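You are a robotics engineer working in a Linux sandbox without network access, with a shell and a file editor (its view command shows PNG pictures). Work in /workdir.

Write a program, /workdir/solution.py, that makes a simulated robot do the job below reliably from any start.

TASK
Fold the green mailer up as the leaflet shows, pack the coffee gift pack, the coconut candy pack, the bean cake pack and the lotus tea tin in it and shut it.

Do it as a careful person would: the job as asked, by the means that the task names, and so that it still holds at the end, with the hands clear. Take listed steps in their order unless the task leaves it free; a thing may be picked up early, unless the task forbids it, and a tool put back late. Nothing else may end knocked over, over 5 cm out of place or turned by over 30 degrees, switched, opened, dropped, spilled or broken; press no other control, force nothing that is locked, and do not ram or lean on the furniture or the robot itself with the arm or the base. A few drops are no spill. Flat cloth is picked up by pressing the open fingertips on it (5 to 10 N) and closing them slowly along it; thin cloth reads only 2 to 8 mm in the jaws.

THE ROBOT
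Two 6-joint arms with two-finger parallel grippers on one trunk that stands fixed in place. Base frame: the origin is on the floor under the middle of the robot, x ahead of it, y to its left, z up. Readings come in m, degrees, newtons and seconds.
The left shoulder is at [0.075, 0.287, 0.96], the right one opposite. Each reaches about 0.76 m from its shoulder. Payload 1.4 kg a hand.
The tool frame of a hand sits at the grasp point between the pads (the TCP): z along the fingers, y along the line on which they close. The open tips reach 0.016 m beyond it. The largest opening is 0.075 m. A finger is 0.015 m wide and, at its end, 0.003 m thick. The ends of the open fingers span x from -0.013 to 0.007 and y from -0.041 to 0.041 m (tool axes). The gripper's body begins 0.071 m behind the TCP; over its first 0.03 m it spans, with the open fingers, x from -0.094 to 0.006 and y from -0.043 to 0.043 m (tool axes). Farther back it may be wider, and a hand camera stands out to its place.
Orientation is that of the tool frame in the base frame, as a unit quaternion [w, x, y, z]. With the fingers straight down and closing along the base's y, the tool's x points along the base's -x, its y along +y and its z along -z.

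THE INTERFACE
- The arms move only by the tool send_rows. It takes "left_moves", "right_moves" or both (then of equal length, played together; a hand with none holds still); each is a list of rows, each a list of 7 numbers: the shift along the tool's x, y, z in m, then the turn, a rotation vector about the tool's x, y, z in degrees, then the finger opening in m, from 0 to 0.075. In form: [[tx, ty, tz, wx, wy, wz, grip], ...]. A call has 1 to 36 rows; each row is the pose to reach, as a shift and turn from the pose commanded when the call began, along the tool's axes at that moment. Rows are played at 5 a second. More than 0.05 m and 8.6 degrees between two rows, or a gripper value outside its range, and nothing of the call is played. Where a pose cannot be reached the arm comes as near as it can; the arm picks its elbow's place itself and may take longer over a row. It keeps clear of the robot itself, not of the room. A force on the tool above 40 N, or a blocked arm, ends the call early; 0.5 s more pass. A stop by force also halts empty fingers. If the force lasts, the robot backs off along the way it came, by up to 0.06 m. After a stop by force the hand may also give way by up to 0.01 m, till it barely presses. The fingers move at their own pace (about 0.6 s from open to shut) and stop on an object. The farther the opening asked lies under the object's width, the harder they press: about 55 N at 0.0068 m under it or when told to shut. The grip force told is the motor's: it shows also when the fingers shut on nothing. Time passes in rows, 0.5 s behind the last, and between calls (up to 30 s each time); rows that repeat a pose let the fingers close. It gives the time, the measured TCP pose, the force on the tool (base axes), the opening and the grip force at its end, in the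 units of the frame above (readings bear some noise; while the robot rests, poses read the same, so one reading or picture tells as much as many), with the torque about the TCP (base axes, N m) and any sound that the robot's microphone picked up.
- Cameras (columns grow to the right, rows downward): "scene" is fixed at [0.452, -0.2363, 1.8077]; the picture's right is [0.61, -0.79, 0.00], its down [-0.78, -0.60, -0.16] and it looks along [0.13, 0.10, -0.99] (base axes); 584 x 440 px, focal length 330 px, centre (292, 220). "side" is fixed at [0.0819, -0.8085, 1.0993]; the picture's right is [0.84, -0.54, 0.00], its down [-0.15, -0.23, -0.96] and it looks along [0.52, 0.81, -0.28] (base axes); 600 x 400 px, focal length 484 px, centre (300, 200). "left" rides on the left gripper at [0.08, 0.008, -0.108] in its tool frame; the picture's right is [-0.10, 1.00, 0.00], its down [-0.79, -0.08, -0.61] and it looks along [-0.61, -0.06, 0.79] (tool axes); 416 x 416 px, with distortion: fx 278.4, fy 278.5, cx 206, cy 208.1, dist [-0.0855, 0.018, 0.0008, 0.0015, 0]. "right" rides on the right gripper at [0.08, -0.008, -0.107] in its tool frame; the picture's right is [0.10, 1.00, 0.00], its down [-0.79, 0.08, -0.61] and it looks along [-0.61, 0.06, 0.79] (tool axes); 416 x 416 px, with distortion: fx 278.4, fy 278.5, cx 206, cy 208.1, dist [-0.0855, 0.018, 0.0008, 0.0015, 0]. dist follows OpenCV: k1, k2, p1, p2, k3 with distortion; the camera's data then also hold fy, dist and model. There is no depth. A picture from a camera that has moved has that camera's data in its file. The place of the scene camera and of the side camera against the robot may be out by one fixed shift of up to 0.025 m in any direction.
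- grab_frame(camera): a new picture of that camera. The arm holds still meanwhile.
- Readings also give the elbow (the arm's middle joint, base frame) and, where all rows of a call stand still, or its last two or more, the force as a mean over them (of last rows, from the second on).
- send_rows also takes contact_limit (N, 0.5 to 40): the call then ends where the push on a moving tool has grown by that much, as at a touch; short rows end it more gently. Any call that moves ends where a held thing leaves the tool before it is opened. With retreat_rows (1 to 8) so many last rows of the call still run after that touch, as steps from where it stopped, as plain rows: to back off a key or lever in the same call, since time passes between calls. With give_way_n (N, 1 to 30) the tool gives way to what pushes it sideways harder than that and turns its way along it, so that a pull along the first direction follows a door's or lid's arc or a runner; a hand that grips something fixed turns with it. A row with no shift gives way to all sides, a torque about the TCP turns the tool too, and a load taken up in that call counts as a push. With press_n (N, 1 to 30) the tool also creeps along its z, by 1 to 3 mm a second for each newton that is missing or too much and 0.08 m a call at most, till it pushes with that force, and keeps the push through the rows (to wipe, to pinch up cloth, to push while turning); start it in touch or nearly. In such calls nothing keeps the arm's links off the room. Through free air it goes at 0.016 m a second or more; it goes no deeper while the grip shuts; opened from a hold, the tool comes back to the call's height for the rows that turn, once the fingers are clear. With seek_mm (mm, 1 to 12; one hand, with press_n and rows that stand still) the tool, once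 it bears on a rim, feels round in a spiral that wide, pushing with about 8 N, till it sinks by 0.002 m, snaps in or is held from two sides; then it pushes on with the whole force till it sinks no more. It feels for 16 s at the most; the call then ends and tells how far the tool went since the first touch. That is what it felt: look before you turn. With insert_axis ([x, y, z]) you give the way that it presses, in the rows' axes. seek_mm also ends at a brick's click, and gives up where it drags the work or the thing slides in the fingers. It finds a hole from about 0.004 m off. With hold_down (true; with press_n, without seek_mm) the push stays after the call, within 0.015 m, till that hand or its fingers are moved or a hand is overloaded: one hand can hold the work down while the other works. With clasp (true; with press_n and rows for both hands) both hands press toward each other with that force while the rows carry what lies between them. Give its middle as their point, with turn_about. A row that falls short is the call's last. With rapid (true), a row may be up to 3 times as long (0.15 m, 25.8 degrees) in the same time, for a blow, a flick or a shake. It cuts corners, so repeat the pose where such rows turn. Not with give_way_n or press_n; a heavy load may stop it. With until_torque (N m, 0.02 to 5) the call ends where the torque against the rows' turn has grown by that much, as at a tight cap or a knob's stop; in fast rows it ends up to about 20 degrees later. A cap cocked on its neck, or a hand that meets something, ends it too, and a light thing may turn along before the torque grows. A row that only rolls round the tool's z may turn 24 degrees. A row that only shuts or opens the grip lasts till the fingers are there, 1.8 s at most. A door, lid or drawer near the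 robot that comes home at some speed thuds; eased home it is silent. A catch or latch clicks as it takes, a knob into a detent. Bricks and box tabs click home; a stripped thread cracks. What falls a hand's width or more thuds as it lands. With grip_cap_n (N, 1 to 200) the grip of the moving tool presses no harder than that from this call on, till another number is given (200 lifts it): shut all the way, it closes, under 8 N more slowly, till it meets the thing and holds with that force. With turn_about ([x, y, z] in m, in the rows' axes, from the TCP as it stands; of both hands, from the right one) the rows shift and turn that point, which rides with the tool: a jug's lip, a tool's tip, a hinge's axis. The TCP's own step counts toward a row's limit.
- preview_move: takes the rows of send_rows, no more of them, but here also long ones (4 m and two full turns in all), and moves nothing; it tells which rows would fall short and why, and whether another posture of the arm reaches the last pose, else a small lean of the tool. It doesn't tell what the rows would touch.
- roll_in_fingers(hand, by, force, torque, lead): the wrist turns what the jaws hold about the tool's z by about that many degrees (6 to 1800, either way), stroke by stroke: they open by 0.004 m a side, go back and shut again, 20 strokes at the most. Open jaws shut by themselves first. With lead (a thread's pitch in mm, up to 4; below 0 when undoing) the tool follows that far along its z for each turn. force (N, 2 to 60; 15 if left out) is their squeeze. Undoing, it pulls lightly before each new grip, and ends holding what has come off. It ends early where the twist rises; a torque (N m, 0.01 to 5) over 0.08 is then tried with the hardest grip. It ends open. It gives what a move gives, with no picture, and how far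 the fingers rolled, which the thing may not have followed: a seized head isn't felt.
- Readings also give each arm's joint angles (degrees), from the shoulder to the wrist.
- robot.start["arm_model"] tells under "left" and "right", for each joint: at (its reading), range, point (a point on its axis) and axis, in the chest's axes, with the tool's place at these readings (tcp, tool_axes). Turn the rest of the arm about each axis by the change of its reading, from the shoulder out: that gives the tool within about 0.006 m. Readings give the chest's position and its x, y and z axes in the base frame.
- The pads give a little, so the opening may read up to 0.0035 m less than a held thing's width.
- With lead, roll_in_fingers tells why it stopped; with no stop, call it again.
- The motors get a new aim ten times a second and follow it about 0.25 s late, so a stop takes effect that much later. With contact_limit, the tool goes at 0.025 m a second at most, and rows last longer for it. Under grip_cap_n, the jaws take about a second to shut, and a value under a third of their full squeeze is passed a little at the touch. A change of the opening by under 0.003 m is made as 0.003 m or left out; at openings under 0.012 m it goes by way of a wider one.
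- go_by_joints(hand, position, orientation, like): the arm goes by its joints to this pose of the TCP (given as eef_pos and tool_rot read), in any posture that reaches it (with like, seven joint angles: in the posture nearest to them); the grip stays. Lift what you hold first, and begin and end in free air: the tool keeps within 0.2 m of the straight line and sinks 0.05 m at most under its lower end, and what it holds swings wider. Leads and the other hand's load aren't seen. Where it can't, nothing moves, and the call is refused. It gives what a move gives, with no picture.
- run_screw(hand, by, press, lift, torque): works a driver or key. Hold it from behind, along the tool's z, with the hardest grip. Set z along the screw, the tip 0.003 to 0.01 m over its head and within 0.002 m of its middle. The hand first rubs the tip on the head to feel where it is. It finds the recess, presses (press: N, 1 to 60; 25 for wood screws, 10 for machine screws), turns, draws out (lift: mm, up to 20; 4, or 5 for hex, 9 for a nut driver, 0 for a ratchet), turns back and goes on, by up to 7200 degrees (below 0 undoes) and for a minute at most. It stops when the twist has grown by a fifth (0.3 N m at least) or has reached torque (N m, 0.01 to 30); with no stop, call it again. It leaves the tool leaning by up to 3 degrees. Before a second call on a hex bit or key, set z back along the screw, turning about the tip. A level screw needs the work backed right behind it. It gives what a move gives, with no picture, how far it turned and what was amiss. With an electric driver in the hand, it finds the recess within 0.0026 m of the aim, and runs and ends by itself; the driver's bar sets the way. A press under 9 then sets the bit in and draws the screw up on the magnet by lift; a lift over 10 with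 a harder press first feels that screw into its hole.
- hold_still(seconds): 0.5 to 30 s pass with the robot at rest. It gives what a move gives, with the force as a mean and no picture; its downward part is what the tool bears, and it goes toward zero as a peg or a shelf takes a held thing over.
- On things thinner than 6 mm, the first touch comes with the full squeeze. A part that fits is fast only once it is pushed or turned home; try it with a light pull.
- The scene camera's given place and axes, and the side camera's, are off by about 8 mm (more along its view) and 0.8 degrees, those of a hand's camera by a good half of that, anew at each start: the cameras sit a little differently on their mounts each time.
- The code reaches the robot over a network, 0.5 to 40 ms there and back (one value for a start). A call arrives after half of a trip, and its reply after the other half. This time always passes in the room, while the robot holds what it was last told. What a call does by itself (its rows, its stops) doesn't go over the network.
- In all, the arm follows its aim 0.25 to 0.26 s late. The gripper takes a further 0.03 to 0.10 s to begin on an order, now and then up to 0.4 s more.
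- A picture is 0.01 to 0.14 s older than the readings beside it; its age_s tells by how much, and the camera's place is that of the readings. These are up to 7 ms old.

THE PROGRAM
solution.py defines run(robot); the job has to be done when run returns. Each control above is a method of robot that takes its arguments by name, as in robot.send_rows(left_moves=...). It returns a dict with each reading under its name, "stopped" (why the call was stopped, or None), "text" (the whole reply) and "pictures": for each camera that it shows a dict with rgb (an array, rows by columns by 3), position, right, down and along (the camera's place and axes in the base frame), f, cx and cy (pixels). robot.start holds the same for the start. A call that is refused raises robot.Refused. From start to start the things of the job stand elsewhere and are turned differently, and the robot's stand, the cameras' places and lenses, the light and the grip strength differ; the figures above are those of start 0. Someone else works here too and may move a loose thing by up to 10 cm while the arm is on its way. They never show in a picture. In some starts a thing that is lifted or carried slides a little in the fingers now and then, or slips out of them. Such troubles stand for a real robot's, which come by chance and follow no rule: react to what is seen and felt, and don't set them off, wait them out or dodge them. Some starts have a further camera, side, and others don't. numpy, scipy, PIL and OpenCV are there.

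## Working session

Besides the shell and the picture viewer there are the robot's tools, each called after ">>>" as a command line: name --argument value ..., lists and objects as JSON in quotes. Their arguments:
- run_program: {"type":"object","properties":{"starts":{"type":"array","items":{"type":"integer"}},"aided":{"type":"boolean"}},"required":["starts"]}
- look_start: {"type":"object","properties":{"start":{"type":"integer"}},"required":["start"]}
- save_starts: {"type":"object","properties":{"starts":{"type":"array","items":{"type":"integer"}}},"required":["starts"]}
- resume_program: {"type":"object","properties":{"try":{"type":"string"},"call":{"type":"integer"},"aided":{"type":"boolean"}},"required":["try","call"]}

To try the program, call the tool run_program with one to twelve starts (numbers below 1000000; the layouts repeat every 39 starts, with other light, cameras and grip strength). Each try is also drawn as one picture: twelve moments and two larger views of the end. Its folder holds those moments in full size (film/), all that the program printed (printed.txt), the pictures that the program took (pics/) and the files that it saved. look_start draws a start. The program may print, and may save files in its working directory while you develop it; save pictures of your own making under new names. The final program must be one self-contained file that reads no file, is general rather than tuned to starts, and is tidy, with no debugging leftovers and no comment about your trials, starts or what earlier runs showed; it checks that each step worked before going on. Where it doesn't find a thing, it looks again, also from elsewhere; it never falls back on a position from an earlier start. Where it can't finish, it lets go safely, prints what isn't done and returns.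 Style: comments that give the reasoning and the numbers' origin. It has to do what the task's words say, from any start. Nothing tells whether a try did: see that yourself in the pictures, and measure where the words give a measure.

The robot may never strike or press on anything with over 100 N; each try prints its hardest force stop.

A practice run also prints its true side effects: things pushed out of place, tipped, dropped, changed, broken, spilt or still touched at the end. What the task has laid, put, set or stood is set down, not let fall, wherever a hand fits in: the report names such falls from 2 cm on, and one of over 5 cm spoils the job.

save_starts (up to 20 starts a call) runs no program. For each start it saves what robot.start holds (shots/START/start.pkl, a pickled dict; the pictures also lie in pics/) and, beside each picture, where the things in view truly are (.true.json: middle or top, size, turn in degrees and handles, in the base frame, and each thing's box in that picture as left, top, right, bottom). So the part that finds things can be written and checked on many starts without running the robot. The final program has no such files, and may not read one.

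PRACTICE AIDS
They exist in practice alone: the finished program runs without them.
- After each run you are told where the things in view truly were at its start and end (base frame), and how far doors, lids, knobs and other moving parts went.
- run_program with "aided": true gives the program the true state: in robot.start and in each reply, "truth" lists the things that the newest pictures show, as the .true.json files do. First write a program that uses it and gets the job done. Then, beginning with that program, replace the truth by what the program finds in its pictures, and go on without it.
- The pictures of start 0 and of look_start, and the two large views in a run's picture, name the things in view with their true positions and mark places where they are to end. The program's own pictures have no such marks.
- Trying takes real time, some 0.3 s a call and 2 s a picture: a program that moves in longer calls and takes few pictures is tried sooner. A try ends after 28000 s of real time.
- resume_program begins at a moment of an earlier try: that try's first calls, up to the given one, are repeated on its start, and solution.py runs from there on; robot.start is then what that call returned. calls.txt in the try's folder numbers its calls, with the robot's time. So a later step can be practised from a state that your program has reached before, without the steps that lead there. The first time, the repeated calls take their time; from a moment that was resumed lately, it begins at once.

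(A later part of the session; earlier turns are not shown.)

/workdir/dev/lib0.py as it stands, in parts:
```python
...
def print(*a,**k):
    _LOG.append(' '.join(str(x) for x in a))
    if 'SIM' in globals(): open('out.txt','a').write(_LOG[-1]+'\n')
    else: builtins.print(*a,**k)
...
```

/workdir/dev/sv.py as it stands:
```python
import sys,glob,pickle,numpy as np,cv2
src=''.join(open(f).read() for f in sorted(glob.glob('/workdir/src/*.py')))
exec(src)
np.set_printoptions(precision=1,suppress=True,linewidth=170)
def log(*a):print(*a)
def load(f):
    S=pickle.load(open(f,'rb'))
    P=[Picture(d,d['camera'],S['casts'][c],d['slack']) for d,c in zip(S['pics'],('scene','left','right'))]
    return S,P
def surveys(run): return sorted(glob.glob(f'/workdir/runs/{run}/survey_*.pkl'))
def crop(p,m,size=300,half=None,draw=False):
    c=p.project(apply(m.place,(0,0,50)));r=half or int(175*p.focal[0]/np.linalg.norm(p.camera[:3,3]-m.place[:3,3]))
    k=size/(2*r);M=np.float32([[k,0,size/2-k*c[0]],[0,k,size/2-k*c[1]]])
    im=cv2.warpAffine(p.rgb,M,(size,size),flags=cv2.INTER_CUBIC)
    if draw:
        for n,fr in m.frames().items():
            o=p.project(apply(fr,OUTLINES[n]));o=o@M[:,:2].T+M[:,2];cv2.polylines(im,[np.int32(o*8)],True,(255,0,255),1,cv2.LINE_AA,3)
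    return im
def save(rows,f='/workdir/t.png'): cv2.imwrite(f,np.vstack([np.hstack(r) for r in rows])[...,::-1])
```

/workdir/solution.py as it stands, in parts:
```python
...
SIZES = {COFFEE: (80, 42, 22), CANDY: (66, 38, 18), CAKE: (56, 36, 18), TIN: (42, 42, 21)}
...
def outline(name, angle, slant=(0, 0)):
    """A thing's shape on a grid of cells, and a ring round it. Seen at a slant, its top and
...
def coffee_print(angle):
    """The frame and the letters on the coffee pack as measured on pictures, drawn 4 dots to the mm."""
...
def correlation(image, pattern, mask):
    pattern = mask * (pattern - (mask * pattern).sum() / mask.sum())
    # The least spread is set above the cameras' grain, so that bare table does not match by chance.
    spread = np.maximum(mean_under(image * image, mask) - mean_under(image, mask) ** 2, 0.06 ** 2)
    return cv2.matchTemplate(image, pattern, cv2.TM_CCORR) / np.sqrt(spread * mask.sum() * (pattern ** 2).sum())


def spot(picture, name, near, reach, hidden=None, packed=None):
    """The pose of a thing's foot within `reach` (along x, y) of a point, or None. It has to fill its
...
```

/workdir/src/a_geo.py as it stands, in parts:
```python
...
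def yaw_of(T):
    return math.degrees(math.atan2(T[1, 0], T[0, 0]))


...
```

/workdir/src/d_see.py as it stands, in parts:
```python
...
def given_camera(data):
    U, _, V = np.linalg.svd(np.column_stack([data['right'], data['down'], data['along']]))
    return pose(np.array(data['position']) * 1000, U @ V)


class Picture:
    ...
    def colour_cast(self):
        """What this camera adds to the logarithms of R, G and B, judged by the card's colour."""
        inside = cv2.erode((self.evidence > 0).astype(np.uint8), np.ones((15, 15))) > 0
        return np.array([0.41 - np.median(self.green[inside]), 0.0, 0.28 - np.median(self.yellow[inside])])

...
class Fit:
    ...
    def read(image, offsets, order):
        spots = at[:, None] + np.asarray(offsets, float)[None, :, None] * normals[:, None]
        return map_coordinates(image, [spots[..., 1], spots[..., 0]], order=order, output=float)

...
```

>>> run_program --starts '[101,102,103,104,105,106]'

```text
start 101: the program ran to its end; ended at 1237 s after 573 calls; force stops 0; side effects: none; picture: runs/101_start101/film.png
truly, at the start (base frame, m): green mailer middle [0.294, 0.03, 0.721], turned -93.0 degrees; coffee gift pack middle [0.266, 0.356, 0.731], turned -69.0 degrees; green mailer inside top [0.298, 0.03, 0.723], turned -93.0 degrees; coconut candy pack middle [0.271, -0.273, 0.729], turned -91.0 degrees; bean cake pack middle [0.399, 0.312, 0.729], turned -90.0 degrees; lotus tea tin middle [0.406, -0.286, 0.73], turned -14.0 degrees; green mailer right back ear middle [0.371, -0.099, 0.721], turned to 0.0 degrees (shut 90.0, open 0.0); green mailer right wall top middle [0.285, -0.134, 0.721], turned to 0.0 degrees (shut 90.0, open 0.0); green mailer right lid wing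 middle [0.458, -0.093, 0.721], turned to 0.0 degrees (shut 90.0, open 0.0); green mailer right outer wall middle [0.287, -0.102, 0.721], turned to -0.0 degrees (shut 90.0, open 0.0); green mailer right inner wall middle [0.283, -0.166, 0.721], turned to 0.0 degrees (shut 90.0, open 0.0); green mailer back wall middle [0.38, 0.025, 0.721], turned to -0.0 degrees (shut 90.0, open 0.0); green mailer left outer wall middle [0.302, 0.162, 0.721], turned to -0.0 degrees (shut 90.0, open 0.0); green mailer right front ear middle [0.203, -0.09, 0.721], turned to -0.0 degrees (shut 90.0, open 0.0); green mailer lid middle [0.464, 0.02, 0.721], turned to -0.0 degrees (shut 90.0, open 0.0); green mailer left wall top middle [0.304, 0.195, 0.721], turned to 0.0 degrees (shut 90.0, open 0.0)
truly, at the end (base frame, m): green mailer middle [0.381, 0.008, 0.721], turned -89.0 degrees; coffee gift pack middle [0.388, 0.074, 0.734], turned -5.0 degrees; green mailer inside top [0.385, 0.008, 0.723], turned -89.0 degrees; coconut candy pack middle [0.386, -0.058, 0.732], turned -176.0 degrees; bean cake pack middle [0.364, 0.007, 0.732], turned -89.0 degrees; lotus tea tin middle [0.413, 0.002, 0.733], turned 104.0 degrees; table chilli sauce bottle flip cap middle [0.22, -0.7, 0.907], turned to -0.0 degrees (shut 0.0, open 150.0); table chilli sauce bottle middle [0.22, -0.7, 0.821], turned -160.0 degrees; green mailer left wall top middle [0.38, 0.108, 0.78], turned to 82.3 degrees (shut 90.0, open 0.0); green mailer right wall top middle [0.382, -0.092, 0.78], turned to 84.9 degrees (shut 90.0, open 0.0); tea tray middle [0.42, -0.81, 0.752], turned 0.0 degrees; green mailer left front ear middle [0.348, 0.108, 0.75], turned to 89.5 degrees (shut 90.0, open 0.0); green mailer right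 front ear middle [0.35, -0.093, 0.75], turned to 89.5 degrees (shut 90.0, open 0.0); green mailer left outer wall middle [0.38, 0.111, 0.751], turned to 89.6 degrees (shut 90.0, open 0.0); green mailer right outer wall middle [0.382, -0.096, 0.751], turned to 89.5 degrees (shut 90.0, open 0.0); green mailer left inner wall middle [0.38, 0.104, 0.752], turned to 96.9 degrees (shut 90.0, open 0.0)
truly, parts that move: green mailer right back ear turns from 90 (shut) to 0 (open) degrees: 0 at the start, -21.6 to 165.6 on the way, 89.5 at the end; green mailer right wall top turns from 90 (shut) to 0 (open) degrees: 0 at the start, 0 to 98.1 on the way, 84.9 at the end; green mailer right lid wing turns from 90 (shut) to 0 (open) degrees: 0 at the start, -15 to 169.1 on the way, 89 at the end; green mailer right outer wall turns from 90 (shut) to 0 (open) degrees: -0 at the start, -0 to 90.5 on the way, 89.5 at the end; green mailer right inner wall turns from 90 (shut) to 0 (open) degrees: 0 at the start, 0 to 119.4 on the way, 94.4 at the end; green mailer back wall turns from 90 (shut) to 0 (open) degrees: -0 at the start, -0 to 145.9 on the way, 91.3 at the end; green mailer left outer wall turns from 90 (shut) to 0 (open) degrees: -0 at the start, -0 to 90.6 on the way, 89.6 at the end; green mailer right front ear turns from 90 (shut) to 0 (open) degrees: -0 at the start, -11.3 to 169.9 on the way, 89.5 at the end
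Setback: the coffee gift pack is not where it was seen.
Setback: the coffee gift pack is not where it was seen.
Setback: the coffee gift pack is not where it was seen.
Setback: the coffee gift pack met something on its way.
Setback: the coffee gift pack slipped out of the fingers.
Setback: the lotus tea tin slipped out of the fingers.
The mailer is folded, packed and shut.

start 102: the program ran to its end; ended at 863 s after 416 calls; force stops 0; side effects: none; picture: runs/101_start102/film.png
truly, at the start (base frame, m): green mailer middle [0.33, -0.082, 0.721], turned -100.0 degrees; coffee gift pack middle [0.31, 0.231, 0.731], turned -118.0 degrees; green mailer inside top [0.334, -0.083, 0.723], turned -100.0 degrees; coconut candy pack middle [0.33, -0.425, 0.729], turned -96.0 degrees; bean cake pack middle [0.441, 0.267, 0.729], turned -97.0 degrees; lotus tea tin middle [0.458, -0.377, 0.73], turned 15.0 degrees; green mailer left outer wall middle [0.354, 0.048, 0.721], turned to -0.0 degrees (shut 90.0, open 0.0); green mailer left wall top middle [0.359, 0.08, 0.721], turned to 0.0 degrees (shut 90.0, open 0.0); green mailer left front ear middle [0.269, 0.056, 0.721], turned to -0.0 degrees (shut 90.0, open 0.0); green mailer left inner wall middle [0.365, 0.112, 0.721], turned to 0.0 degrees (shut 90.0, open 0.0); green mailer left back ear middle [0.435, 0.026, 0.721], turned to 0.0 degrees (shut 90.0, open 0.0); green mailer front wall middle [0.246, -0.066, 0.721], turned to 0.0 degrees (shut 90.0, open 0.0); green mailer right wall top middle [0.3, -0.244, 0.721], turned to 0.0 degrees (shut 90.0, open 0.0); green mailer right outer wall middle [0.306, -0.212, 0.721], turned to -0.0 degrees (shut 90.0, open 0.0); green mailer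 right back ear middle [0.39, -0.22, 0.721], turned to 0.0 degrees (shut 90.0, open 0.0); green mailer right inner wall middle [0.294, -0.275, 0.721], turned to 0.0 degrees (shut 90.0, open 0.0)
truly, at the end (base frame, m): green mailer middle [0.375, 0.006, 0.721], turned -91.0 degrees; coffee gift pack middle [0.388, 0.065, 0.734], turned 172.0 degrees; green mailer inside top [0.379, 0.006, 0.723], turned -91.0 degrees; coconut candy pack middle [0.377, -0.058, 0.732], turned 1.0 degrees; bean cake pack middle [0.358, 0.005, 0.732], turned -90.0 degrees; lotus tea tin middle [0.402, 0.002, 0.733], turned 16.0 degrees; table chilli sauce bottle flip cap middle [0.27, -0.8, 0.907], turned to -0.0 degrees (shut 0.0, open 150.0); table chilli sauce bottle middle [0.27, -0.8, 0.821], turned -160.0 degrees; green mailer right wall top middle [0.372, -0.094, 0.78], turned to 80.8 degrees (shut 90.0, open 0.0); green mailer left wall top middle [0.377, 0.106, 0.78], turned to 82.5 degrees (shut 90.0, open 0.0); green mailer left front ear middle [0.345, 0.107, 0.75], turned to 89.5 degrees (shut 90.0, open 0.0); green mailer right front ear middle [0.34, -0.093, 0.75], turned to 89.5 degrees (shut 90.0, open 0.0); green mailer right outer wall middle [0.372, -0.097, 0.751], turned to 89.6 degrees (shut 90.0, open 0.0); green mailer left outer wall middle [0.377, 0.11, 0.751], turned to 89.6 degrees (shut 90.0, open 0.0); green mailer right inner wall middle [0.372, -0.09, 0.752], turned to 98.4 degrees (shut 90.0, open 0.0)
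truly, parts that move: green mailer left outer wall turns from 90 (shut) to 0 (open) degrees: -0 at the start, -0 to 90.5 on the way, 89.6 at the end; green mailer left wall top turns from 90 (shut) to 0 (open) degrees: 0 at the start, 0 to 98.3 on the way, 82.5 at the end; green mailer left front ear turns from 90 (shut) to 0 (open) degrees: -0 at the start, -11 to 168.7 on the way, 89.5 at the end; green mailer left inner wall turns from 90 (shut) to 0 (open) degrees: 0 at the start, 0 to 113.5 on the way, 96.7 at the end; green mailer left back ear turns from 90 (shut) to 0 (open) degrees: 0 at the start, -20.9 to 165.4 on the way, 89.5 at the end; green mailer front wall turns from 90 (shut) to 0 (open) degrees: 0 at the start, 0 to 149.2 on the way, 89.1 at the end; green mailer right wall top turns from 90 (shut) to 0 (open) degrees: 0 at the start, 0 to 97.7 on the way, 80.8 at the end; green mailer right outer wall turns from 90 (shut) to 0 (open) degrees: -0 at the start, -0 to 90.6 on the way, 89.6 at the end
The mailer is folded, packed and shut.

start 103: the program ran to its end; ended at 942 s after 448 calls; force stops 0; side effects: none; picture: runs/101_start103/film.png
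truly, at the start (base frame, m): green mailer middle [0.361, -0.042, 0.721], turned -90.0 degrees; coffee gift pack middle [0.338, 0.303, 0.731], turned -105.0 degrees; green mailer inside top [0.365, -0.042, 0.723], turned -90.0 degrees; coconut candy pack middle [0.315, -0.357, 0.729], turned -117.0 degrees; bean cake pack middle [0.455, 0.288, 0.729], turned -66.0 degrees; lotus tea tin middle [0.456, -0.33, 0.73], turned 25.0 degrees; green mailer left wall top middle [0.361, 0.123, 0.721], turned to 0.0 degrees (shut 90.0, open 0.0); green mailer left inner wall middle [0.361, 0.155, 0.721], turned to 0.0 degrees (shut 90.0, open 0.0); green mailer left front ear middle [0.277, 0.083, 0.721], turned to -0.0 degrees (shut 90.0, open 0.0); green mailer left outer wall middle [0.361, 0.091, 0.721], turned to -0.0 degrees (shut 90.0, open 0.0); green mailer left back ear middle [0.445, 0.083, 0.721], turned to 0.0 degrees (shut 90.0, open 0.0); green mailer right front ear middle [0.277, -0.166, 0.721], turned to -0.0 degrees (shut 90.0, open 0.0); green mailer right outer wall middle [0.361, -0.174, 0.721], turned to -0.0 degrees (shut 90.0, open 0.0); green mailer right wall top middle [0.361, -0.206, 0.721], turned to 0.0 degrees (shut 90.0, open 0.0); green mailer front wall middle [0.275, -0.042, 0.721], turned to 0.0 degrees (shut 90.0, open 0.0); green mailer right inner wall middle [0.361, -0.238, 0.721], turned to 0.0 degrees (shut 90.0, open 0.0)
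truly, at the end (base frame, m): green mailer middle [0.384, -0.004, 0.721], turned -95.0 degrees; coffee gift pack middle [0.395, 0.054, 0.734], turned 169.0 degrees; green mailer inside top [0.388, -0.004, 0.723], turned -95.0 degrees; coconut candy pack middle [0.384, -0.069, 0.732], turned 179.0 degrees; bean cake pack middle [0.367, -0.002, 0.732], turned -96.0 degrees; lotus tea tin middle [0.406, -0.009, 0.733], turned 21.0 degrees; table chilli sauce bottle flip cap middle [0.27, -0.75, 0.907], turned to -0.0 degrees (shut 0.0, open 150.0); table chilli sauce bottle middle [0.27, -0.75, 0.821], turned -160.0 degrees; green mailer right wall top middle [0.376, -0.104, 0.78], turned to 81.0 degrees (shut 90.0, open 0.0); green mailer right front ear middle [0.345, -0.101, 0.75], turned to 89.5 degrees (shut 90.0, open 0.0); green mailer right outer wall middle [0.376, -0.107, 0.751], turned to 89.6 degrees (shut 90.0, open 0.0); green mailer right inner wall middle [0.377, -0.1, 0.752], turned to 98.2 degrees (shut 90.0, open 0.0); green mailer right lid wing middle [0.377, -0.096, 0.756], turned to 89.0 degrees (shut 90.0, open 0.0); green mailer left wall top middle [0.392, 0.096, 0.78], turned to 80.6 degrees (shut 90.0, open 0.0); green mailer left front ear middle [0.36, 0.098, 0.75], turned to 89.5 degrees (shut 90.0, open 0.0); green mailer right back ear middle [0.407, -0.106, 0.749], turned to 89.5 degrees (shut 90.0, open 0.0)
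truly, parts that move: green mailer left wall top turns from 90 (shut) to 0 (open) degrees: 0 at the start, 0 to 98.3 on the way, 80.6 at the end; green mailer left inner wall turns from 90 (shut) to 0 (open) degrees: 0 at the start, 0 to 114.3 on the way, 98.6 at the end; green mailer left front ear turns from 90 (shut) to 0 (open) degrees: -0 at the start, -10.9 to 168.7 on the way, 89.5 at the end; green mailer left outer wall turns from 90 (shut) to 0 (open) degrees: -0 at the start, -0 to 90.5 on the way, 89.6 at the end; green mailer left back ear turns from 90 (shut) to 0 (open) degrees: 0 at the start, -20.3 to 163.3 on the way, 89.5 at the end; green mailer right front ear turns from 90 (shut) to 0 (open) degrees: -0 at the start, -27.4 to 168.5 on the way, 89.5 at the end; green mailer right outer wall turns from 90 (shut) to 0 (open) degrees: -0 at the start, -0 to 90.6 on the way, 89.6 at the end; green mailer right wall top turns from 90 (shut) to 0 (open) degrees: 0 at the start, 0 to 97.7 on the way, 81 at the end
Setback: the jaws missed the coconut candy pack.
The mailer is folded, packed and shut.

start 104: the program ran to its end; ended at 872 s after 433 calls; force stops 0; side effects: none; picture: runs/101_start104/film.png
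truly, at the start (base frame, m): green mailer middle [0.344, 0.065, 0.721], turned -129.0 degrees; coffee gift pack middle [0.269, 0.299, 0.731], turned -86.0 degrees; green mailer inside top [0.347, 0.062, 0.723], turned -129.0 degrees; coconut candy pack middle [0.259, -0.357, 0.729], turned -111.0 degrees; bean cake pack middle [0.389, 0.298, 0.729], turned -87.0 degrees; lotus tea tin middle [0.395, -0.348, 0.73], turned 18.0 degrees; green mailer right back ear middle [0.331, -0.085, 0.721], turned to 0.0 degrees (shut 90.0, open 0.0); green mailer right outer wall middle [0.261, -0.038, 0.721], turned to -0.0 degrees (shut 90.0, open 0.0); green mailer right wall top middle [0.24, -0.063, 0.721], turned to 0.0 degrees (shut 90.0, open 0.0); green mailer right lid wing middle [0.405, -0.131, 0.721], turned to 0.0 degrees (shut 90.0, open 0.0); green mailer right inner wall middle [0.22, -0.088, 0.721], turned to 0.0 degrees (shut 90.0, open 0.0); green mailer back wall middle [0.411, 0.011, 0.721], turned to -0.0 degrees (shut 90.0, open 0.0); green mailer lid middle [0.476, -0.042, 0.721], turned to -0.0 degrees (shut 90.0, open 0.0); green mailer right front ear middle [0.2, 0.021, 0.721], turned to -0.0 degrees (shut 90.0, open 0.0); green mailer front wall middle [0.278, 0.118, 0.721], turned to 0.0 degrees (shut 90.0, open 0.0); green mailer tuck flap middle [0.538, -0.093, 0.721], turned to -0.0 degrees (shut 90.0, open 0.0)
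truly, at the end (base frame, m): green mailer middle [0.379, 0.013, 0.721], turned -91.0 degrees; coffee gift pack middle [0.389, 0.073, 0.734], turned -6.0 degrees; green mailer inside top [0.383, 0.013, 0.723], turned -91.0 degrees; coconut candy pack middle [0.383, -0.054, 0.732], turned 178.0 degrees; bean cake pack middle [0.365, 0.01, 0.732], turned -90.0 degrees; lotus tea tin middle [0.406, 0.006, 0.733], turned 6.0 degrees; table chilli sauce bottle flip cap middle [0.22, -0.75, 0.907], turned to -0.0 degrees (shut 0.0, open 150.0); table chilli sauce bottle middle [0.22, -0.75, 0.821], turned -160.0 degrees; green mailer right wall top middle [0.377, -0.088, 0.78], turned to 80.6 degrees (shut 90.0, open 0.0); green mailer left wall top middle [0.38, 0.113, 0.78], turned to 79.9 degrees (shut 90.0, open 0.0); green mailer right front ear middle [0.345, -0.087, 0.75], turned to 89.5 degrees (shut 90.0, open 0.0); green mailer left front ear middle [0.348, 0.113, 0.75], turned to 89.5 degrees (shut 90.0, open 0.0); green mailer right outer wall middle [0.377, -0.091, 0.751], turned to 89.6 degrees (shut 90.0, open 0.0)
truly, parts that move: green mailer right back ear turns from 90 (shut) to 0 (open) degrees: 0 at the start, -21.7 to 163.3 on the way, 89.5 at the end; green mailer right outer wall turns from 90 (shut) to 0 (open) degrees: -0 at the start, -0 to 90.6 on the way, 89.6 at the end; green mailer right wall top turns from 90 (shut) to 0 (open) degrees: 0 at the start, 0 to 97.6 on the way, 80.6 at the end; green mailer right lid wing turns from 90 (shut) to 0 (open) degrees: 0 at the start, 0 to 168.1 on the way, 90.5 at the end; green mailer right inner wall turns from 90 (shut) to 0 (open) degrees: 0 at the start, 0 to 110.9 on the way, 98.5 at the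 end; green mailer back wall turns from 90 (shut) to 0 (open) degrees: -0 at the start, -0 to 146.1 on the way, 91.3 at the end; green mailer lid turns from 90 (shut) to 0 (open) degrees: -0 at the start, -11.9 to 91.1 on the way, 91.1 at the end; green mailer right front ear turns from 90 (shut) to 0 (open) degrees: -0 at the start, -27.7 to 167.6 on the way, 89.5 at the end
The mailer is folded, packed and shut.

start 105: the program ran to its end; ended at 904 s after 442 calls; force stops 0; side effects: none; picture: runs/101_start105/film.png
truly, at the start (base frame, m): green mailer middle [0.349, -0.094, 0.721], turned -55.0 degrees; coffee gift pack middle [0.325, 0.198, 0.731], turned -109.0 degrees; green mailer inside top [0.352, -0.092, 0.723], turned -55.0 degrees; coconut candy pack middle [0.309, -0.476, 0.729], turned -110.0 degrees; bean cake pack middle [0.467, 0.186, 0.729], turned -106.0 degrees; lotus tea tin middle [0.44, -0.43, 0.73], turned 0.0 degrees; green mailer left outer wall middle [0.272, 0.014, 0.721], turned to -0.0 degrees (shut 90.0, open 0.0); green mailer left wall top middle [0.253, 0.04, 0.721], turned to 0.0 degrees (shut 90.0, open 0.0); green mailer left inner wall middle [0.235, 0.066, 0.721], turned to 0.0 degrees (shut 90.0, open 0.0); green mailer left front ear middle [0.208, -0.041, 0.721], turned to -0.0 degrees (shut 90.0, open 0.0); green mailer left back ear middle [0.345, 0.056, 0.721], turned to 0.0 degrees (shut 90.0, open 0.0); green mailer front wall middle [0.279, -0.144, 0.721], turned to 0.0 degrees (shut 90.0, open 0.0); green mailer back wall middle [0.419, -0.045, 0.721], turned to -0.0 degrees (shut 90.0, open 0.0); green mailer left lid wing middle [0.422, 0.097, 0.721], turned to 0.0 degrees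 (shut 90.0, open 0.0); green mailer lid middle [0.487, 0.004, 0.721], turned to -0.0 degrees (shut 90.0, open 0.0); green mailer right front ear middle [0.352, -0.245, 0.721], turned to -0.0 degrees (shut 90.0, open 0.0)
truly, at the end (base frame, m): green mailer middle [0.373, 0.002, 0.721], turned -92.0 degrees; coffee gift pack middle [0.38, 0.061, 0.734], turned 173.0 degrees; green mailer inside top [0.377, 0.002, 0.723], turned -92.0 degrees; coconut candy pack middle [0.381, -0.062, 0.732], turned 4.0 degrees; bean cake pack middle [0.355, 0.001, 0.732], turned -90.0 degrees; lotus tea tin middle [0.401, 0.0, 0.733], turned -1.0 degrees; table chilli sauce bottle middle [0.27, -0.85, 0.821], turned -160.0 degrees; green mailer right wall top middle [0.371, -0.098, 0.78], turned to 81.9 degrees (shut 90.0, open 0.0); green mailer left wall top middle [0.376, 0.103, 0.78], turned to 82.2 degrees (shut 90.0, open 0.0); green mailer right front ear middle [0.339, -0.097, 0.75], turned to 89.5 degrees (shut 90.0, open 0.0); green mailer left front ear middle [0.344, 0.103, 0.75], turned to 89.5 degrees (shut 90.0, open 0.0); green mailer right outer wall middle [0.371, -0.101, 0.751], turned to 89.6 degrees (shut 90.0, open 0.0); green mailer left outer wall middle [0.376, 0.106, 0.751], turned to 89.6 degrees (shut 90.0, open 0.0); green mailer right inner wall middle [0.371, -0.094, 0.752], turned to 97.4 degrees (shut 90.0, open 0.0); green mailer right lid wing middle [0.371, -0.09, 0.756], turned to 89.0 degrees (shut 90.0, open 0.0)
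truly, parts that move: green mailer left outer wall turns from 90 (shut) to 0 (open) degrees: -0 at the start, -0 to 90.5 on the way, 89.6 at the end; green mailer left wall top turns from 90 (shut) to 0 (open) degrees: 0 at the start, 0 to 98.2 on the way, 82.2 at the end; green mailer left inner wall turns from 90 (shut) to 0 (open) degrees: 0 at the start, 0 to 120.2 on the way, 97.1 at the end; green mailer left front ear turns from 90 (shut) to 0 (open) degrees: -0 at the start, -11.2 to 166.9 on the way, 89.5 at the end; green mailer left back ear turns from 90 (shut) to 0 (open) degrees: 0 at the start, -22 to 159.6 on the way, 89.5 at the end; green mailer front wall turns from 90 (shut) to 0 (open) degrees: 0 at the start, 0 to 149.4 on the way, 89.1 at the end; green mailer back wall turns from 90 (shut) to 0 (open) degrees: -0 at the start, -0 to 146.2 on the way, 91.3 at the end; green mailer left lid wing turns from 90 (shut) to 0 (open) degrees: 0 at the start, -15.8 to 167.9 on the way, 89.8 at the end
Setback: the jaws missed the coffee gift pack.
The mailer is folded, packed and shut.

start 106: the program ran to its end; ended at 878 s after 415 calls; force stops 0; side effects: none; picture: runs/101_start106/film.png
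truly, at the start (base frame, m): green mailer middle [0.46, 0.061, 0.721], turned -95.0 degrees; coffee gift pack middle [0.441, 0.362, 0.731], turned -72.0 degrees; green mailer inside top [0.464, 0.061, 0.723], turned -95.0 degrees; coconut candy pack middle [0.434, -0.319, 0.729], turned -67.0 degrees; bean cake pack middle [0.567, 0.338, 0.729], turned -92.0 degrees; lotus tea tin middle [0.55, -0.32, 0.73], turned 23.0 degrees; green mailer left front ear middle [0.388, 0.193, 0.721], turned to -0.0 degrees (shut 90.0, open 0.0); green mailer right front ear middle [0.365, -0.055, 0.721], turned to -0.0 degrees (shut 90.0, open 0.0); green mailer front wall middle [0.375, 0.069, 0.721], turned to 0.0 degrees (shut 90.0, open 0.0); green mailer left outer wall middle [0.472, 0.193, 0.721], turned to -0.0 degrees (shut 90.0, open 0.0); green mailer left wall top middle [0.475, 0.225, 0.721], turned to 0.0 degrees (shut 90.0, open 0.0); green mailer right wall top middle [0.445, -0.103, 0.721], turned to 0.0 degrees (shut 90.0, open 0.0); green mailer right inner wall middle [0.442, -0.135, 0.721], turned to 0.0 degrees (shut 90.0, open 0.0); green mailer right outer wall middle [0.448, -0.071, 0.721], turned to -0.0 degrees (shut 90.0, open 0.0); green mailer left inner wall middle [0.478, 0.257, 0.721], turned to 0.0 degrees (shut 90.0, open 0.0); green mailer left back ear middle [0.555, 0.178, 0.721], turned to 0.0 degrees (shut 90.0, open 0.0)
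truly, at the end (base frame, m): green mailer middle [0.388, -0.005, 0.721], turned -92.0 degrees; coffee gift pack middle [0.396, 0.057, 0.734], turned -8.0 degrees; green mailer inside top [0.392, -0.005, 0.723], turned -92.0 degrees; coconut candy pack middle [0.393, -0.068, 0.732], turned 0.0 degrees; bean cake pack middle [0.371, -0.004, 0.732], turned -91.0 degrees; lotus tea tin middle [0.416, -0.008, 0.733], turned 23.0 degrees; table chilli sauce bottle middle [0.37, -0.7, 0.821], turned -160.0 degrees; longan basket middle [0.11, -0.78, 0.771], turned 0.0 degrees; green mailer left wall top middle [0.392, 0.095, 0.78], turned to 85.2 degrees (shut 90.0, open 0.0); green mailer right wall top middle [0.384, -0.105, 0.78], turned to 83.1 degrees (shut 90.0, open 0.0); green mailer left front ear middle [0.36, 0.096, 0.75], turned to 89.5 degrees (shut 90.0, open 0.0); green mailer right front ear middle [0.352, -0.104, 0.75], turned to 89.5 degrees (shut 90.0, open 0.0); green mailer left outer wall middle [0.393, 0.098, 0.751], turned to 89.5 degrees (shut 90.0, open 0.0); green mailer right outer wall middle [0.384, -0.108, 0.751], turned to 89.6 degrees (shut 90.0, open 0.0); green mailer left inner wall middle [0.392, 0.091, 0.752], turned to 94.0 degrees (shut 90.0, open 0.0); green mailer left lid wing middle [0.392, 0.087, 0.756], turned to 89.0 degrees (shut 90.0, open 0.0)
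truly, parts that move: green mailer left front ear turns from 90 (shut) to 0 (open) degrees: -0 at the start, -26.5 to 169.1 on the way, 89.5 at the end; green mailer right front ear turns from 90 (shut) to 0 (open) degrees: -0 at the start, -10.2 to 168.9 on the way, 89.5 at the end; green mailer front wall turns from 90 (shut) to 0 (open) degrees: 0 at the start, 0 to 148.9 on the way, 89.1 at the end; green mailer left outer wall turns from 90 (shut) to 0 (open) degrees: -0 at the start, -0 to 90.5 on the way, 89.5 at the end; green mailer left wall top turns from 90 (shut) to 0 (open) degrees: 0 at the start, 0 to 97.9 on the way, 85.2 at the end; green mailer right wall top turns from 90 (shut) to 0 (open) degrees: 0 at the start, 0 to 98.2 on the way, 83.1 at the end; green mailer right inner wall turns from 90 (shut) to 0 (open) degrees: 0 at the start, 0 to 119.2 on the way, 96.2 at the end; green mailer right outer wall turns from 90 (shut) to 0 (open) degrees: -0 at the start, -0 to 90.4 on the way, 89.6 at the end
Setback: the coffee gift pack is not where it was seen.
The mailer is folded, packed and shut.
```

View /workdir/runs/101_start101/film.png

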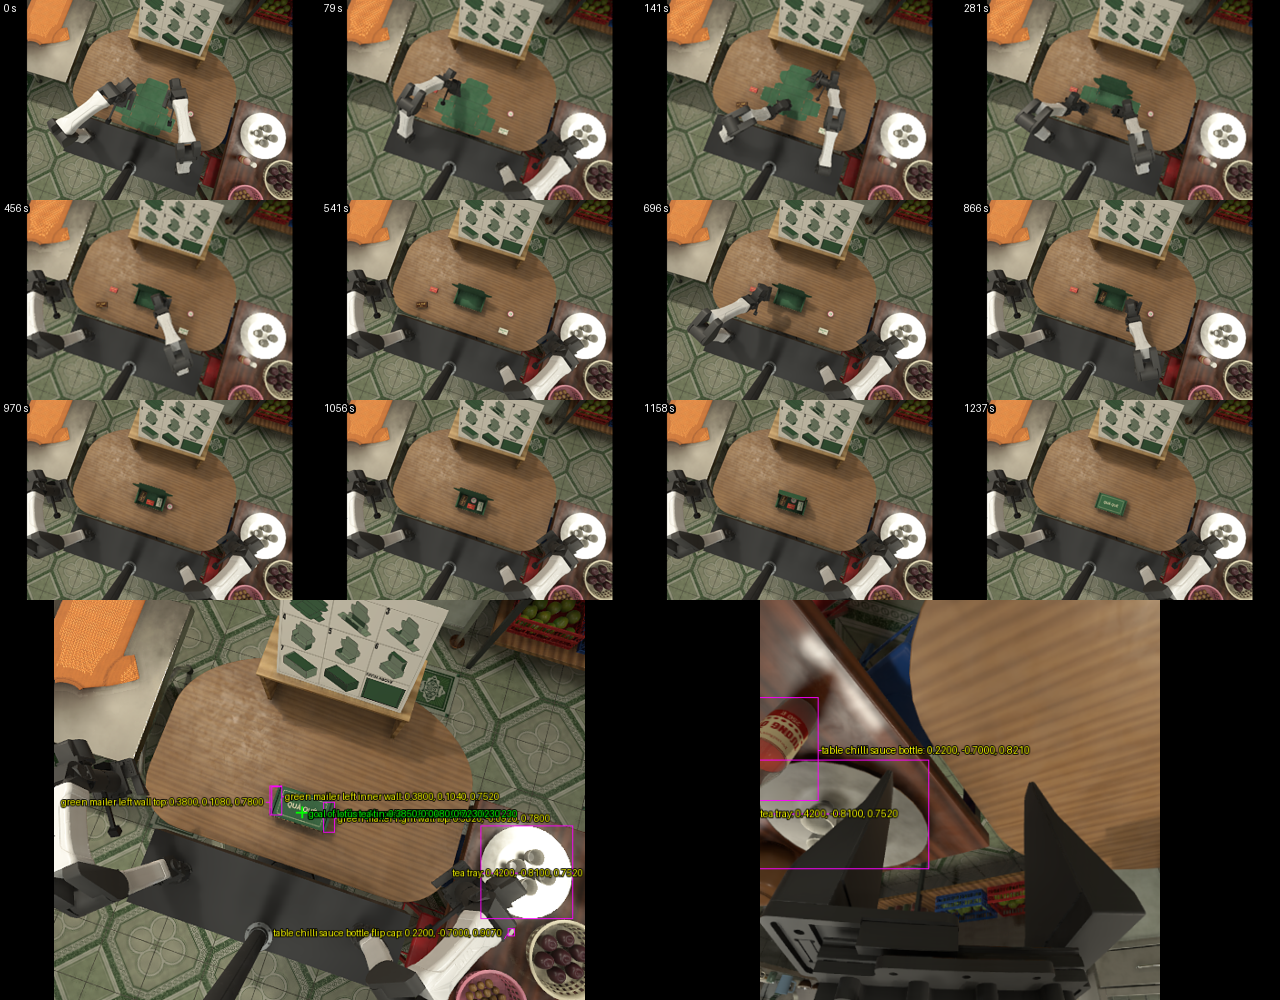

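```bash
cd /workdir; ls runs/101_start101 runs/101_start101/film; ls runs/101_start101/pics/*.png | wc -l; sed -n '1,3p' runs/101_start101/calls.txt | cut -c1-200; grep -n -i "stopp\|left the" runs/101_start101/calls.txt | cut -c1-220 | head -20
```

```text
runs/101_start101:
calls.txt
film
film.png
pics
printed.txt
solution.py

runs/101_start101/film:
00_0s.png
01_79s.png
02_141s.png
03_281s.png
04_456s.png
05_541s.png
06_696s.png
07_866s.png
08_970s.png
09_1056s.png
10_1158s.png
11_1237s.png
122
1 3.0 s send_rows
2 3.7 s go_by_joints
3 4.5 s go_by_joints
```

```bash
cd /workdir && awk '$2>535 && $2<860' runs/101_start101/calls.txt | grep grab | awk '{printf "%s@%d ",$1,$2}'; echo; ls runs/101_start101/pics/*.png | sed 's/.*\///' | tr '\n' ' ' | cut -c1-2400
```

```text
251@535 253@540 255@544 258@552 260@560 262@569 264@577 266@586 275@598 277@603 280@610 283@618 285@627 287@635 289@644 291@652 300@664 302@669 304@674 306@682 311@695 326@725 328@730 330@736 332@743 334@745 348@769 350@775 353@782 356@787 359@792 362@798 367@807 378@827 380@832 383@840 386@844 389@851 
000_left.png 000_right.png 000_scene.png 000_side.png 004_scene.png 006_left.png 009_left.png 011_left.png 014_left.png 017_left.png 019_left.png 022_left.png 026_right.png 028_right.png 031_right.png 033_right.png 036_right.png 038_right.png 041_right.png 043_scene.png 045_scene.png 053_scene.png 060_scene.png 067_scene.png 069_scene.png 091_scene.png 099_scene.png 113_scene.png 116_scene.png 117_scene.png 124_scene.png 142_scene.png 144_left.png 146_right.png 193_scene.png 195_left.png 197_right.png 209_scene.png 238_scene.png 254_scene.png 256_left.png 258_right.png 260_scene.png 262_left.png 265_left.png 267_left.png 270_left.png 272_left.png 274_left.png 284_scene.png 286_left.png 288_scene.png 290_left.png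 293_left.png 295_left.png 298_left.png 300_left.png 302_left.png 311_scene.png 313_left.png 316_left.png 319_left.png 321_left.png 324_left.png 326_left.png 328_left.png 337_scene.png 339_left.png 341_scene.png 343_left.png 348_scene.png 363_scene.png 365_left.png 367_scene.png 369_left.png 371_left.png 385_scene.png 387_left.png 390_left.png 393_right.png 396_left.png 399_left.png 404_scene.png 415_scene.png 417_left.png 420_left.png 423_right.png 426_right.png 432_scene.png 443_scene.png 445_left.png 448_left.png 451_left.png 456_scene.png 464_scene.png 466_left.png 469_left.png 472_right.png 475_right.png 480_scene.png 490_scene.png 492_left.png 494_scene.png 496_right.png 498_right.png 500_right.png 502_right.png 507_scene.png 515_scene.png 517_left.png 528_scene.png 530_left.png 532_right.png 555_scene.png 557_left.png 559_right.png 574_scene.png 576_left.png 578_right.png 607_scene.png 609_left.png 611_right.png 
```

```bash
cd /workdir && python3 - <<'EOF'
from PIL import Image,ImageDraw
d='runs/101_start101/pics/'
n='260_scene 262_left 265_left 267_left 270_left 272_left 274_left 286_left 288_scene 290_left 293_left 295_left 298_left 300_left 302_left 313_left 316_left 328_left 339_left 343_left 365_left 369_left 371_left 387_left'.split()
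W=Image.new('RGB',(6*260,4*260))
for i,k in enumerate(n):
    im=Image.open(d+k+'.png').convert('RGB')
    if 'scene' in k: im=im.crop((110,130,310,330))
    im=im.resize((260,260)); ImageDraw.Draw(im).text((3,3),k,fill='yellow'); W.paste(im,(i%6*260,i//6*260))
W.save('/tmp/m101.png')
EOF
```

```text
(no output)
```

View /tmp/m101.png

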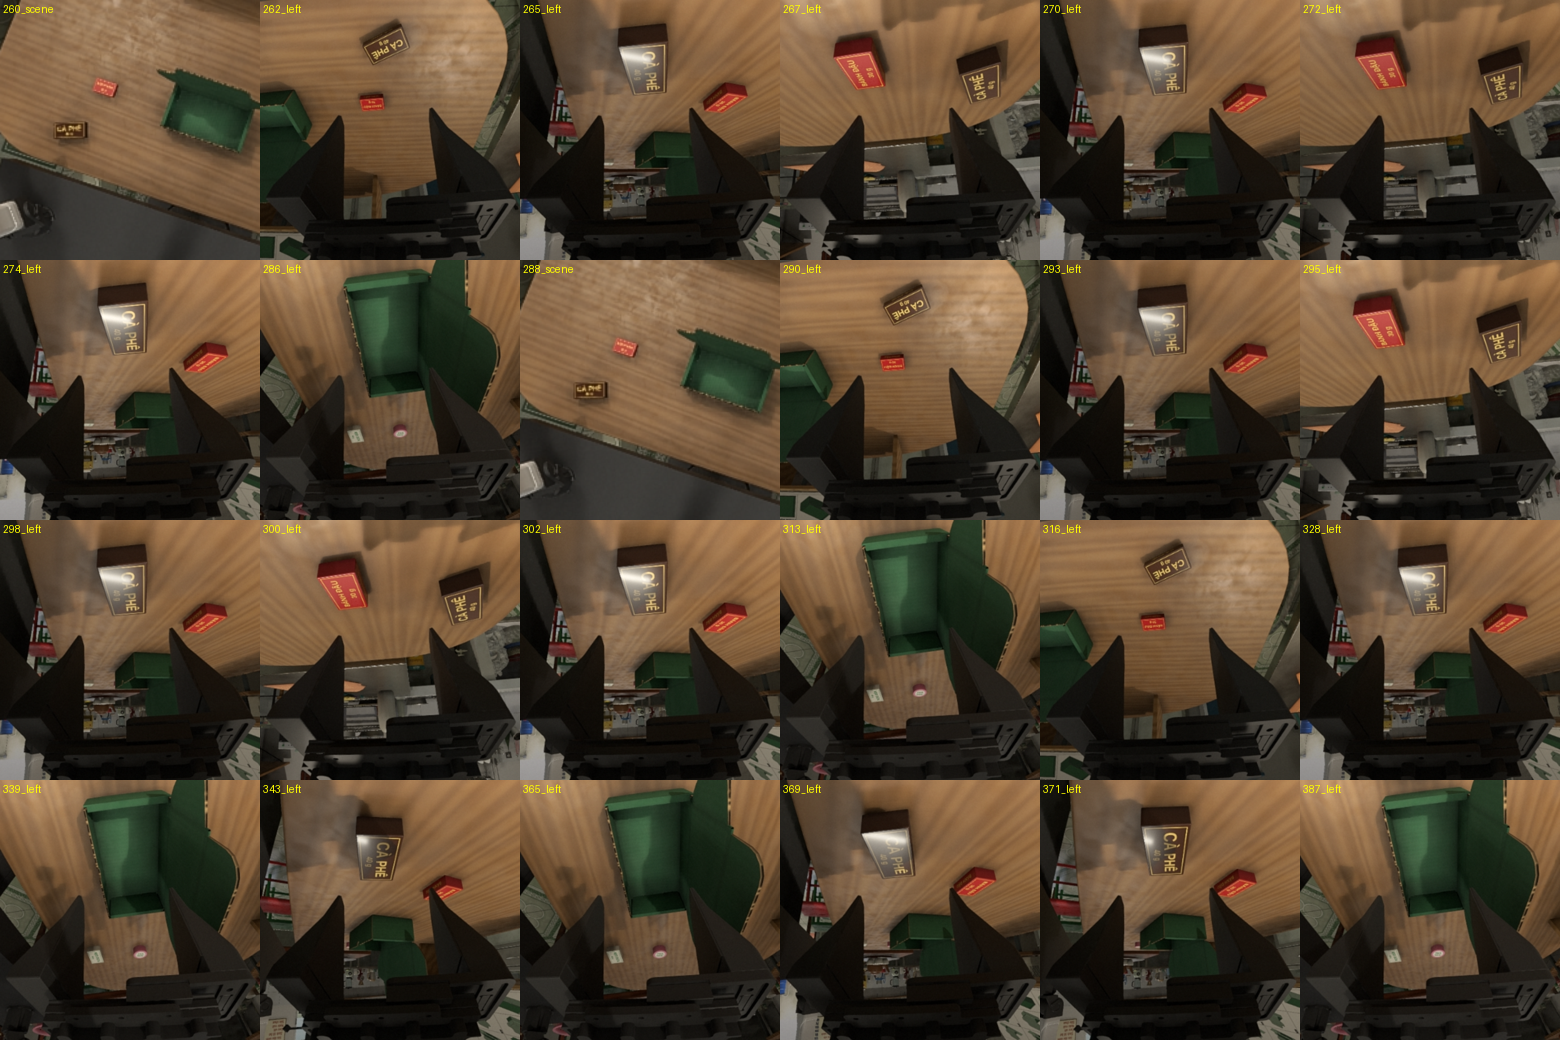

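```bash
cd /workdir && cat dev/g6.py | head -50; cat runs/101_start101/pics/265_left.json; awk '$2>735 && $2<830' runs/101_start101/calls.txt | tr '\n' ';' | cut -c1-1500
```

```text
# confusion test: each detector on each thing, scene shots + hand pictures of runs
exec(open('/workdir/dev/sv.py').read())
import json,os
from PIL import Image,ImageDraw
from multiprocessing import Pool
L=pickle.load(open('/workdir/dev/layouts.pkl','rb'))
names=[n for n in SIZES if n[:4] in (sys.argv[1] if len(sys.argv)>1 else 'coff coco bean lotu')]
def truth(s): return {n:np.array(L[s%39][n]) for n in SIZES}
cases=[]
for s in sorted(int(os.path.basename(d)) for d in glob.glob('/workdir/shots/*')):
    d=pickle.load(open(f'/workdir/shots/{s}/start.pkl','rb'))['pictures']['scene'];p=Picture(d,given_camera(d))
    cases+=[('scene',f'{s}',(d,given_camera(d),p.colour_cast()),n,truth(s)[n]) for n in SIZES]
for r in sorted(glob.glob('/workdir/runs/08[0-4]*_start*')+glob.glob('/workdir/runs/09*_start*')):
    s=int(r.split('start')[-1]);st=glob.glob(r+'/state_*.pkl')
    try: casts=pickle.load(open(sorted(st)[0],'rb'))['rest']['casts']
    except Exception: continue
    count={}
    for f in sorted(glob.glob(r+'/pics/*_left.json')+glob.glob(r+'/pics/*_right.json')):
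        d=json.load(open(f));cam=given_camera(d)
        for n in SIZES:
            t=truth(s)[n];l=apply(inverse(cam),[*t[:2],735])
            if l[2]>60 and np.linalg.norm(l)<300 and abs(l[0]/l[2])<.2 and -.55<l[1]/l[2]<-.1 and count.get(n,0)<1 and int(os.path.basename(f)[:3])>60:
                count[n]=1;d['rgb']=np.array(Image.open(f[:-5]+'.png').convert('RGB'))
                cases.append(('hand',r[-12:-6].strip('/s')+' %d '%s+os.path.basename(f)[:3],(d,cam,casts[f.split('_')[-1][:-5]]),n,t))
def hidden(p,n,t):
    T=on_table(*t[:2],0);g=np.array([(x,y,15) for x in range(-24,25,6) for y in range(-24,25,6)]);u=p.project(apply(T,g)).round().astype(int)
    u=np.clip(u,0,np.array(p.green.shape[::-1])-1);return ((np.abs(p.green[u[:,1],u[:,0]])<.07)&((p.logs[u[:,1],u[:,0],1]<4.6)|(n in(COFFEE,CAKE)))&(np.abs(p.yellow[u[:,1],u[:,0]])<.1)).mean()>.15
def one(c):
    cv2.setNumThreads(1);kind,tag,a,n,t=c;p=Picture(*a)
    if kind=='scene' and hidden(p,n,t): return None
    out={}
    for m in names: p.score=0;spot(p,m,t[:2],(26,26));out[m]=p.score
    cx,cy=p.project([*t[:2],735]).round().astype(int);h=25 if kind=='scene' else 90
    return kind,tag,n,out,Image.fromarray(p.rgb).crop((cx-h,cy-h,cx+h,cy+h)).resize((120,120),Image.LANCZOS)
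R=[r for r in Pool(4).map(one,cases) if r];bad=[];np.set_printoptions(precision=2)
for m in names:
  for kind in('scene','hand'):
    print(m[:4],kind,end=': ')
    for n in SIZES:
        a=sorted([r for r in R if r[0]==kind and r[2]==n],key=lambda r:r[3][m]*(1 if n==m else -1));v=np.array([r[3][m] for r in a])
        print(n[:4],v[:5] if n==m else v[:2],'med %.2f n%d'%(np.median(v),len(v)) if n==m else '',end=' ')
        for r in a[:5]:
            if (r[3][m]<.65 if n==m else r[3][m]>.5): im=r[4].copy();ImageDraw.Draw(im).text((1,1),'%s\n%s %.2f'%(r[1],m[:4],r[3][m]),fill=(0,255,255));bad.append(im)
    print()
W=Image.new('RGB',(1200,120*((len(bad)-1)//10+1) or 10))
for i,im in enumerate(bad): W.paste(im,(i%10*120,i//10*120))
W.save('/workdir/t.png')
{"position": [0.22, 0.492, 0.8507], "right": [0.9536, 0.2988, 0.0354], "down": [0.0572, -0.2953, 0.9536], "along": [0.2955, -0.9074, -0.2988], "f": 278.4, "cx": 206.0, "cy": 208.1, "fy": 278.5, "dist": [-0.0855, 0.018, 0.0008, 0.0015, 0], "model": "radial", "age_s": 0.036}329 736.1 s send_rows;330 736.2 s grab_frame;331 743.4 s send_rows;332 743.5 s grab_frame;333 745.0 s send_rows;334 745.1 s grab_frame;335 747.8 s send_rows;336 748.7 s send_rows;337 751.0 s send_rows;338 759.9 s send_rows;339 760.2 s send_rows;340 761.4 s send_rows;341 762.7 s send_rows;342 763.8 s send_rows;343 766.8 s send_rows;344 767.5 s go_by_joints;345 768.3 s send_rows;346 769.0 s go_by_joints;347 769.7 s send_rows;348 769.8 s grab_frame;349 775.0 s send_rows;350 775.0 s grab_frame;351 780.8 s send_rows;352 782.7 s send_rows;353 782.8 s grab_frame;354 785.3 s send_rows;355 787.2 s send_rows;356 787.3 s grab_frame;357 789.8 s send_rows;358 792.3 s send_rows;359 792.3 s grab_frame;360 795.6 s send_rows;361 798.8 s send_rows;362 798.8 s grab_frame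;363 801.6 s send_rows;364 802.5 s send_rows;365 804.9 s send_rows;366 807.6 s send_rows;367 807.6 s grab_frame;368 810.0 s send_rows;369 811.4 s send_rows;370 813.5 s send_rows;371 814.6 s send_rows;372 816.0 s send_rows;373 817.3 s send_rows;374 820.0 s send_rows;375 821.4 s send_rows;376 822.7 s send_rows;377 827.5 s send_rows;378 827.5 s grab_frame;
```

```bash
cd /workdir && cat dev/sv.py | head -12; cat > dev/g7.py <<'EOF'
# scores of a detector on pictures of an unaided run: g7.py RUN name pic...   (around the two truth places given by x,y pairs)
exec(open('/workdir/dev/sv.py').read())
import json
from PIL import Image
run=sys.argv[1];name=[n for n in SIZES if n.startswith(sys.argv[2])][0];places=eval(sys.argv[3])
def load(f,cast=(0,0,0)):
    d=json.load(open(f[:-4]+'.json'));d['rgb']=np.array(Image.open(f).convert('RGB'));return Picture(d,given_camera(d),cast)
casts={c:load(sorted(glob.glob(f'/workdir/runs/{run}/pics/*_{c}.png'))[1]).colour_cast() for c in('scene','left','right')}
for k in sys.argv[4:]:
    f=glob.glob(f'/workdir/runs/{run}/pics/{k}_*.png')[0];p=load(f,casts[f.split('_')[-1][:-4]]);out=[]
    for t in places:
        p.score=0;r=spot(p,name,t,(30,30));out.append('%.2f %s'%(p.score,None if r is None else (r[:2,3].round(),round(yaw_of(r)))))
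    print(k,out)
EOF
python3 dev/g7.py 101_start101 coff "[(266,356),(399,312)]" 260 262 265 267 270 274 288 290 293 295 298 316 328 341 343 369 371
```

```text
import sys,glob,pickle,numpy as np,cv2
src=''.join(open(f).read() for f in sorted(glob.glob('/workdir/src/*.py')))
exec(src)
np.set_printoptions(precision=1,suppress=True,linewidth=170)
def log(*a):print(*a)
def load(f):
    S=pickle.load(open(f,'rb'))
    P=[Picture(d,d['camera'],S['casts'][c],d['slack']) for d,c in zip(S['pics'],('scene','left','right'))]
    return S,P
def surveys(run): return sorted(glob.glob(f'/workdir/runs/{run}/survey_*.pkl'))
def crop(p,m,size=300,half=None,draw=False):
    c=p.project(apply(m.place,(0,0,50)));r=half or int(175*p.focal[0]/np.linalg.norm(p.camera[:3,3]-m.place[:3,3]))
260 ['0.51 None', '0.15 None']
262 ['0.82 (array([266., 340.]), -68)', '0.37 None']
265 ['0.54 (array([268., 344.]), -68)', '0.42 None']
267 ['0.75 (array([268., 350.]), -70)', '0.34 None']
270 ['0.52 (array([266., 346.]), -68)', '0.44 None']
274 ['0.53 (array([268., 344.]), -68)', '0.42 None']
288 ['0.53 (array([292., 354.]), 120)', '0.15 None']
290 ['0.83 (array([266., 340.]), -68)', '0.40 None']
293 ['0.50 None', '0.43 None']
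295 ['0.75 (array([268., 350.]), -70)', '0.32 None']
298 ['0.53 (array([268., 344.]), -70)', '0.42 None']
316 ['0.83 (array([266., 340.]), -68)', '0.38 None']
328 ['0.52 (array([268., 344.]), -68)', '0.43 None']
341 ['0.53 (array([292., 354.]), 120)', '0.17 None']
343 ['0.64 (array([268., 346.]), -68)', '0.43 None']
369 ['0.60 (array([262., 344.]), -62)', '0.44 None']
371 ['0.61 (array([264., 346.]), -64)', '0.40 None']
```

```bash
cd /workdir && cat > /tmp/dbg.py <<'EOF'
import sys;sys.argv=['x','101_start101','coff','[]']
s=open('/workdir/dev/g7.py').read()
s=s.replace("exec(open('/workdir/dev/sv.py').read())","exec(open('/workdir/dev/sv.py').read().replace('exec(src)','src=src.replace(\"    picture.score = best\",\"    picture.score = best;picture.dbg=dict(locals())\");exec(src)'))")
exec(s)
rows=[]
for k,t in (('265',(399,312)),('265',(266,356)),('260',(290,356)),('293',(330,340))):
    f=glob.glob(f'/workdir/runs/{run}/pics/{k}_*.png')[0];p=load(f,casts[f.split('_')[-1][:-4]])
    spot(p,name,t,(60,60) if k!='293' else (130,130));D=p.dbg;at=D['at'];w=(slice(at[0],at[0]+81),slice(at[1],at[1]+81))
    shape,ring=outline(name,D['angle'],D['slant']);px=D['pixels']
    rgb=cv2.remap(p.rgb,px[...,0],px[...,1],cv2.INTER_LINEAR)[w].copy();rgb[cv2.morphologyEx(np.uint8(shape>.5),cv2.MORPH_GRADIENT,np.ones((2,2)))>0]=(0,255,255)
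    m=lambda a,s:(a[w]*s).sum()/s.sum()
    print(k,'%.2f'%p.score,D['x'][at[0]+40],D['y'][at[1]+40],D['angle'],'own %.2f foreign %.2f ground %.2f corr %.2f'%(m(D['own'],shape),m(D['foreign'],shape),m(D['ground'],ring),correlation(D['marks'][w],coffee_print(D['angle']),shape)[0,0]))
    g=lambda a:np.dstack([np.uint8(np.clip(a,0,1)*255)]*3)
    rows.append(np.hstack([rgb,g(D['marks'][w]),g(D['own'][w]),g(D['foreign'][w]),g(D['ground'][w]),g(coffee_print(D['angle'])/255)]))
Image.fromarray(np.vstack(rows)).resize((6*81*2,4*81*2),Image.NEAREST).save('/tmp/d.png')
EOF
python3 /tmp/dbg.py
```

```text
265 0.52 363.0 310.0 272 own 0.52 foreign 0.10 ground 0.80 corr 0.53
265 0.54 268.0 344.0 292 own 0.61 foreign 0.00 ground 0.75 corr 0.63
260 0.51 292.0 354.0 120 own 0.96 foreign 0.01 ground 0.96 corr 0.51
293 0.54 362.0 312.0 268 own 0.52 foreign 0.09 ground 0.80 corr 0.54
```

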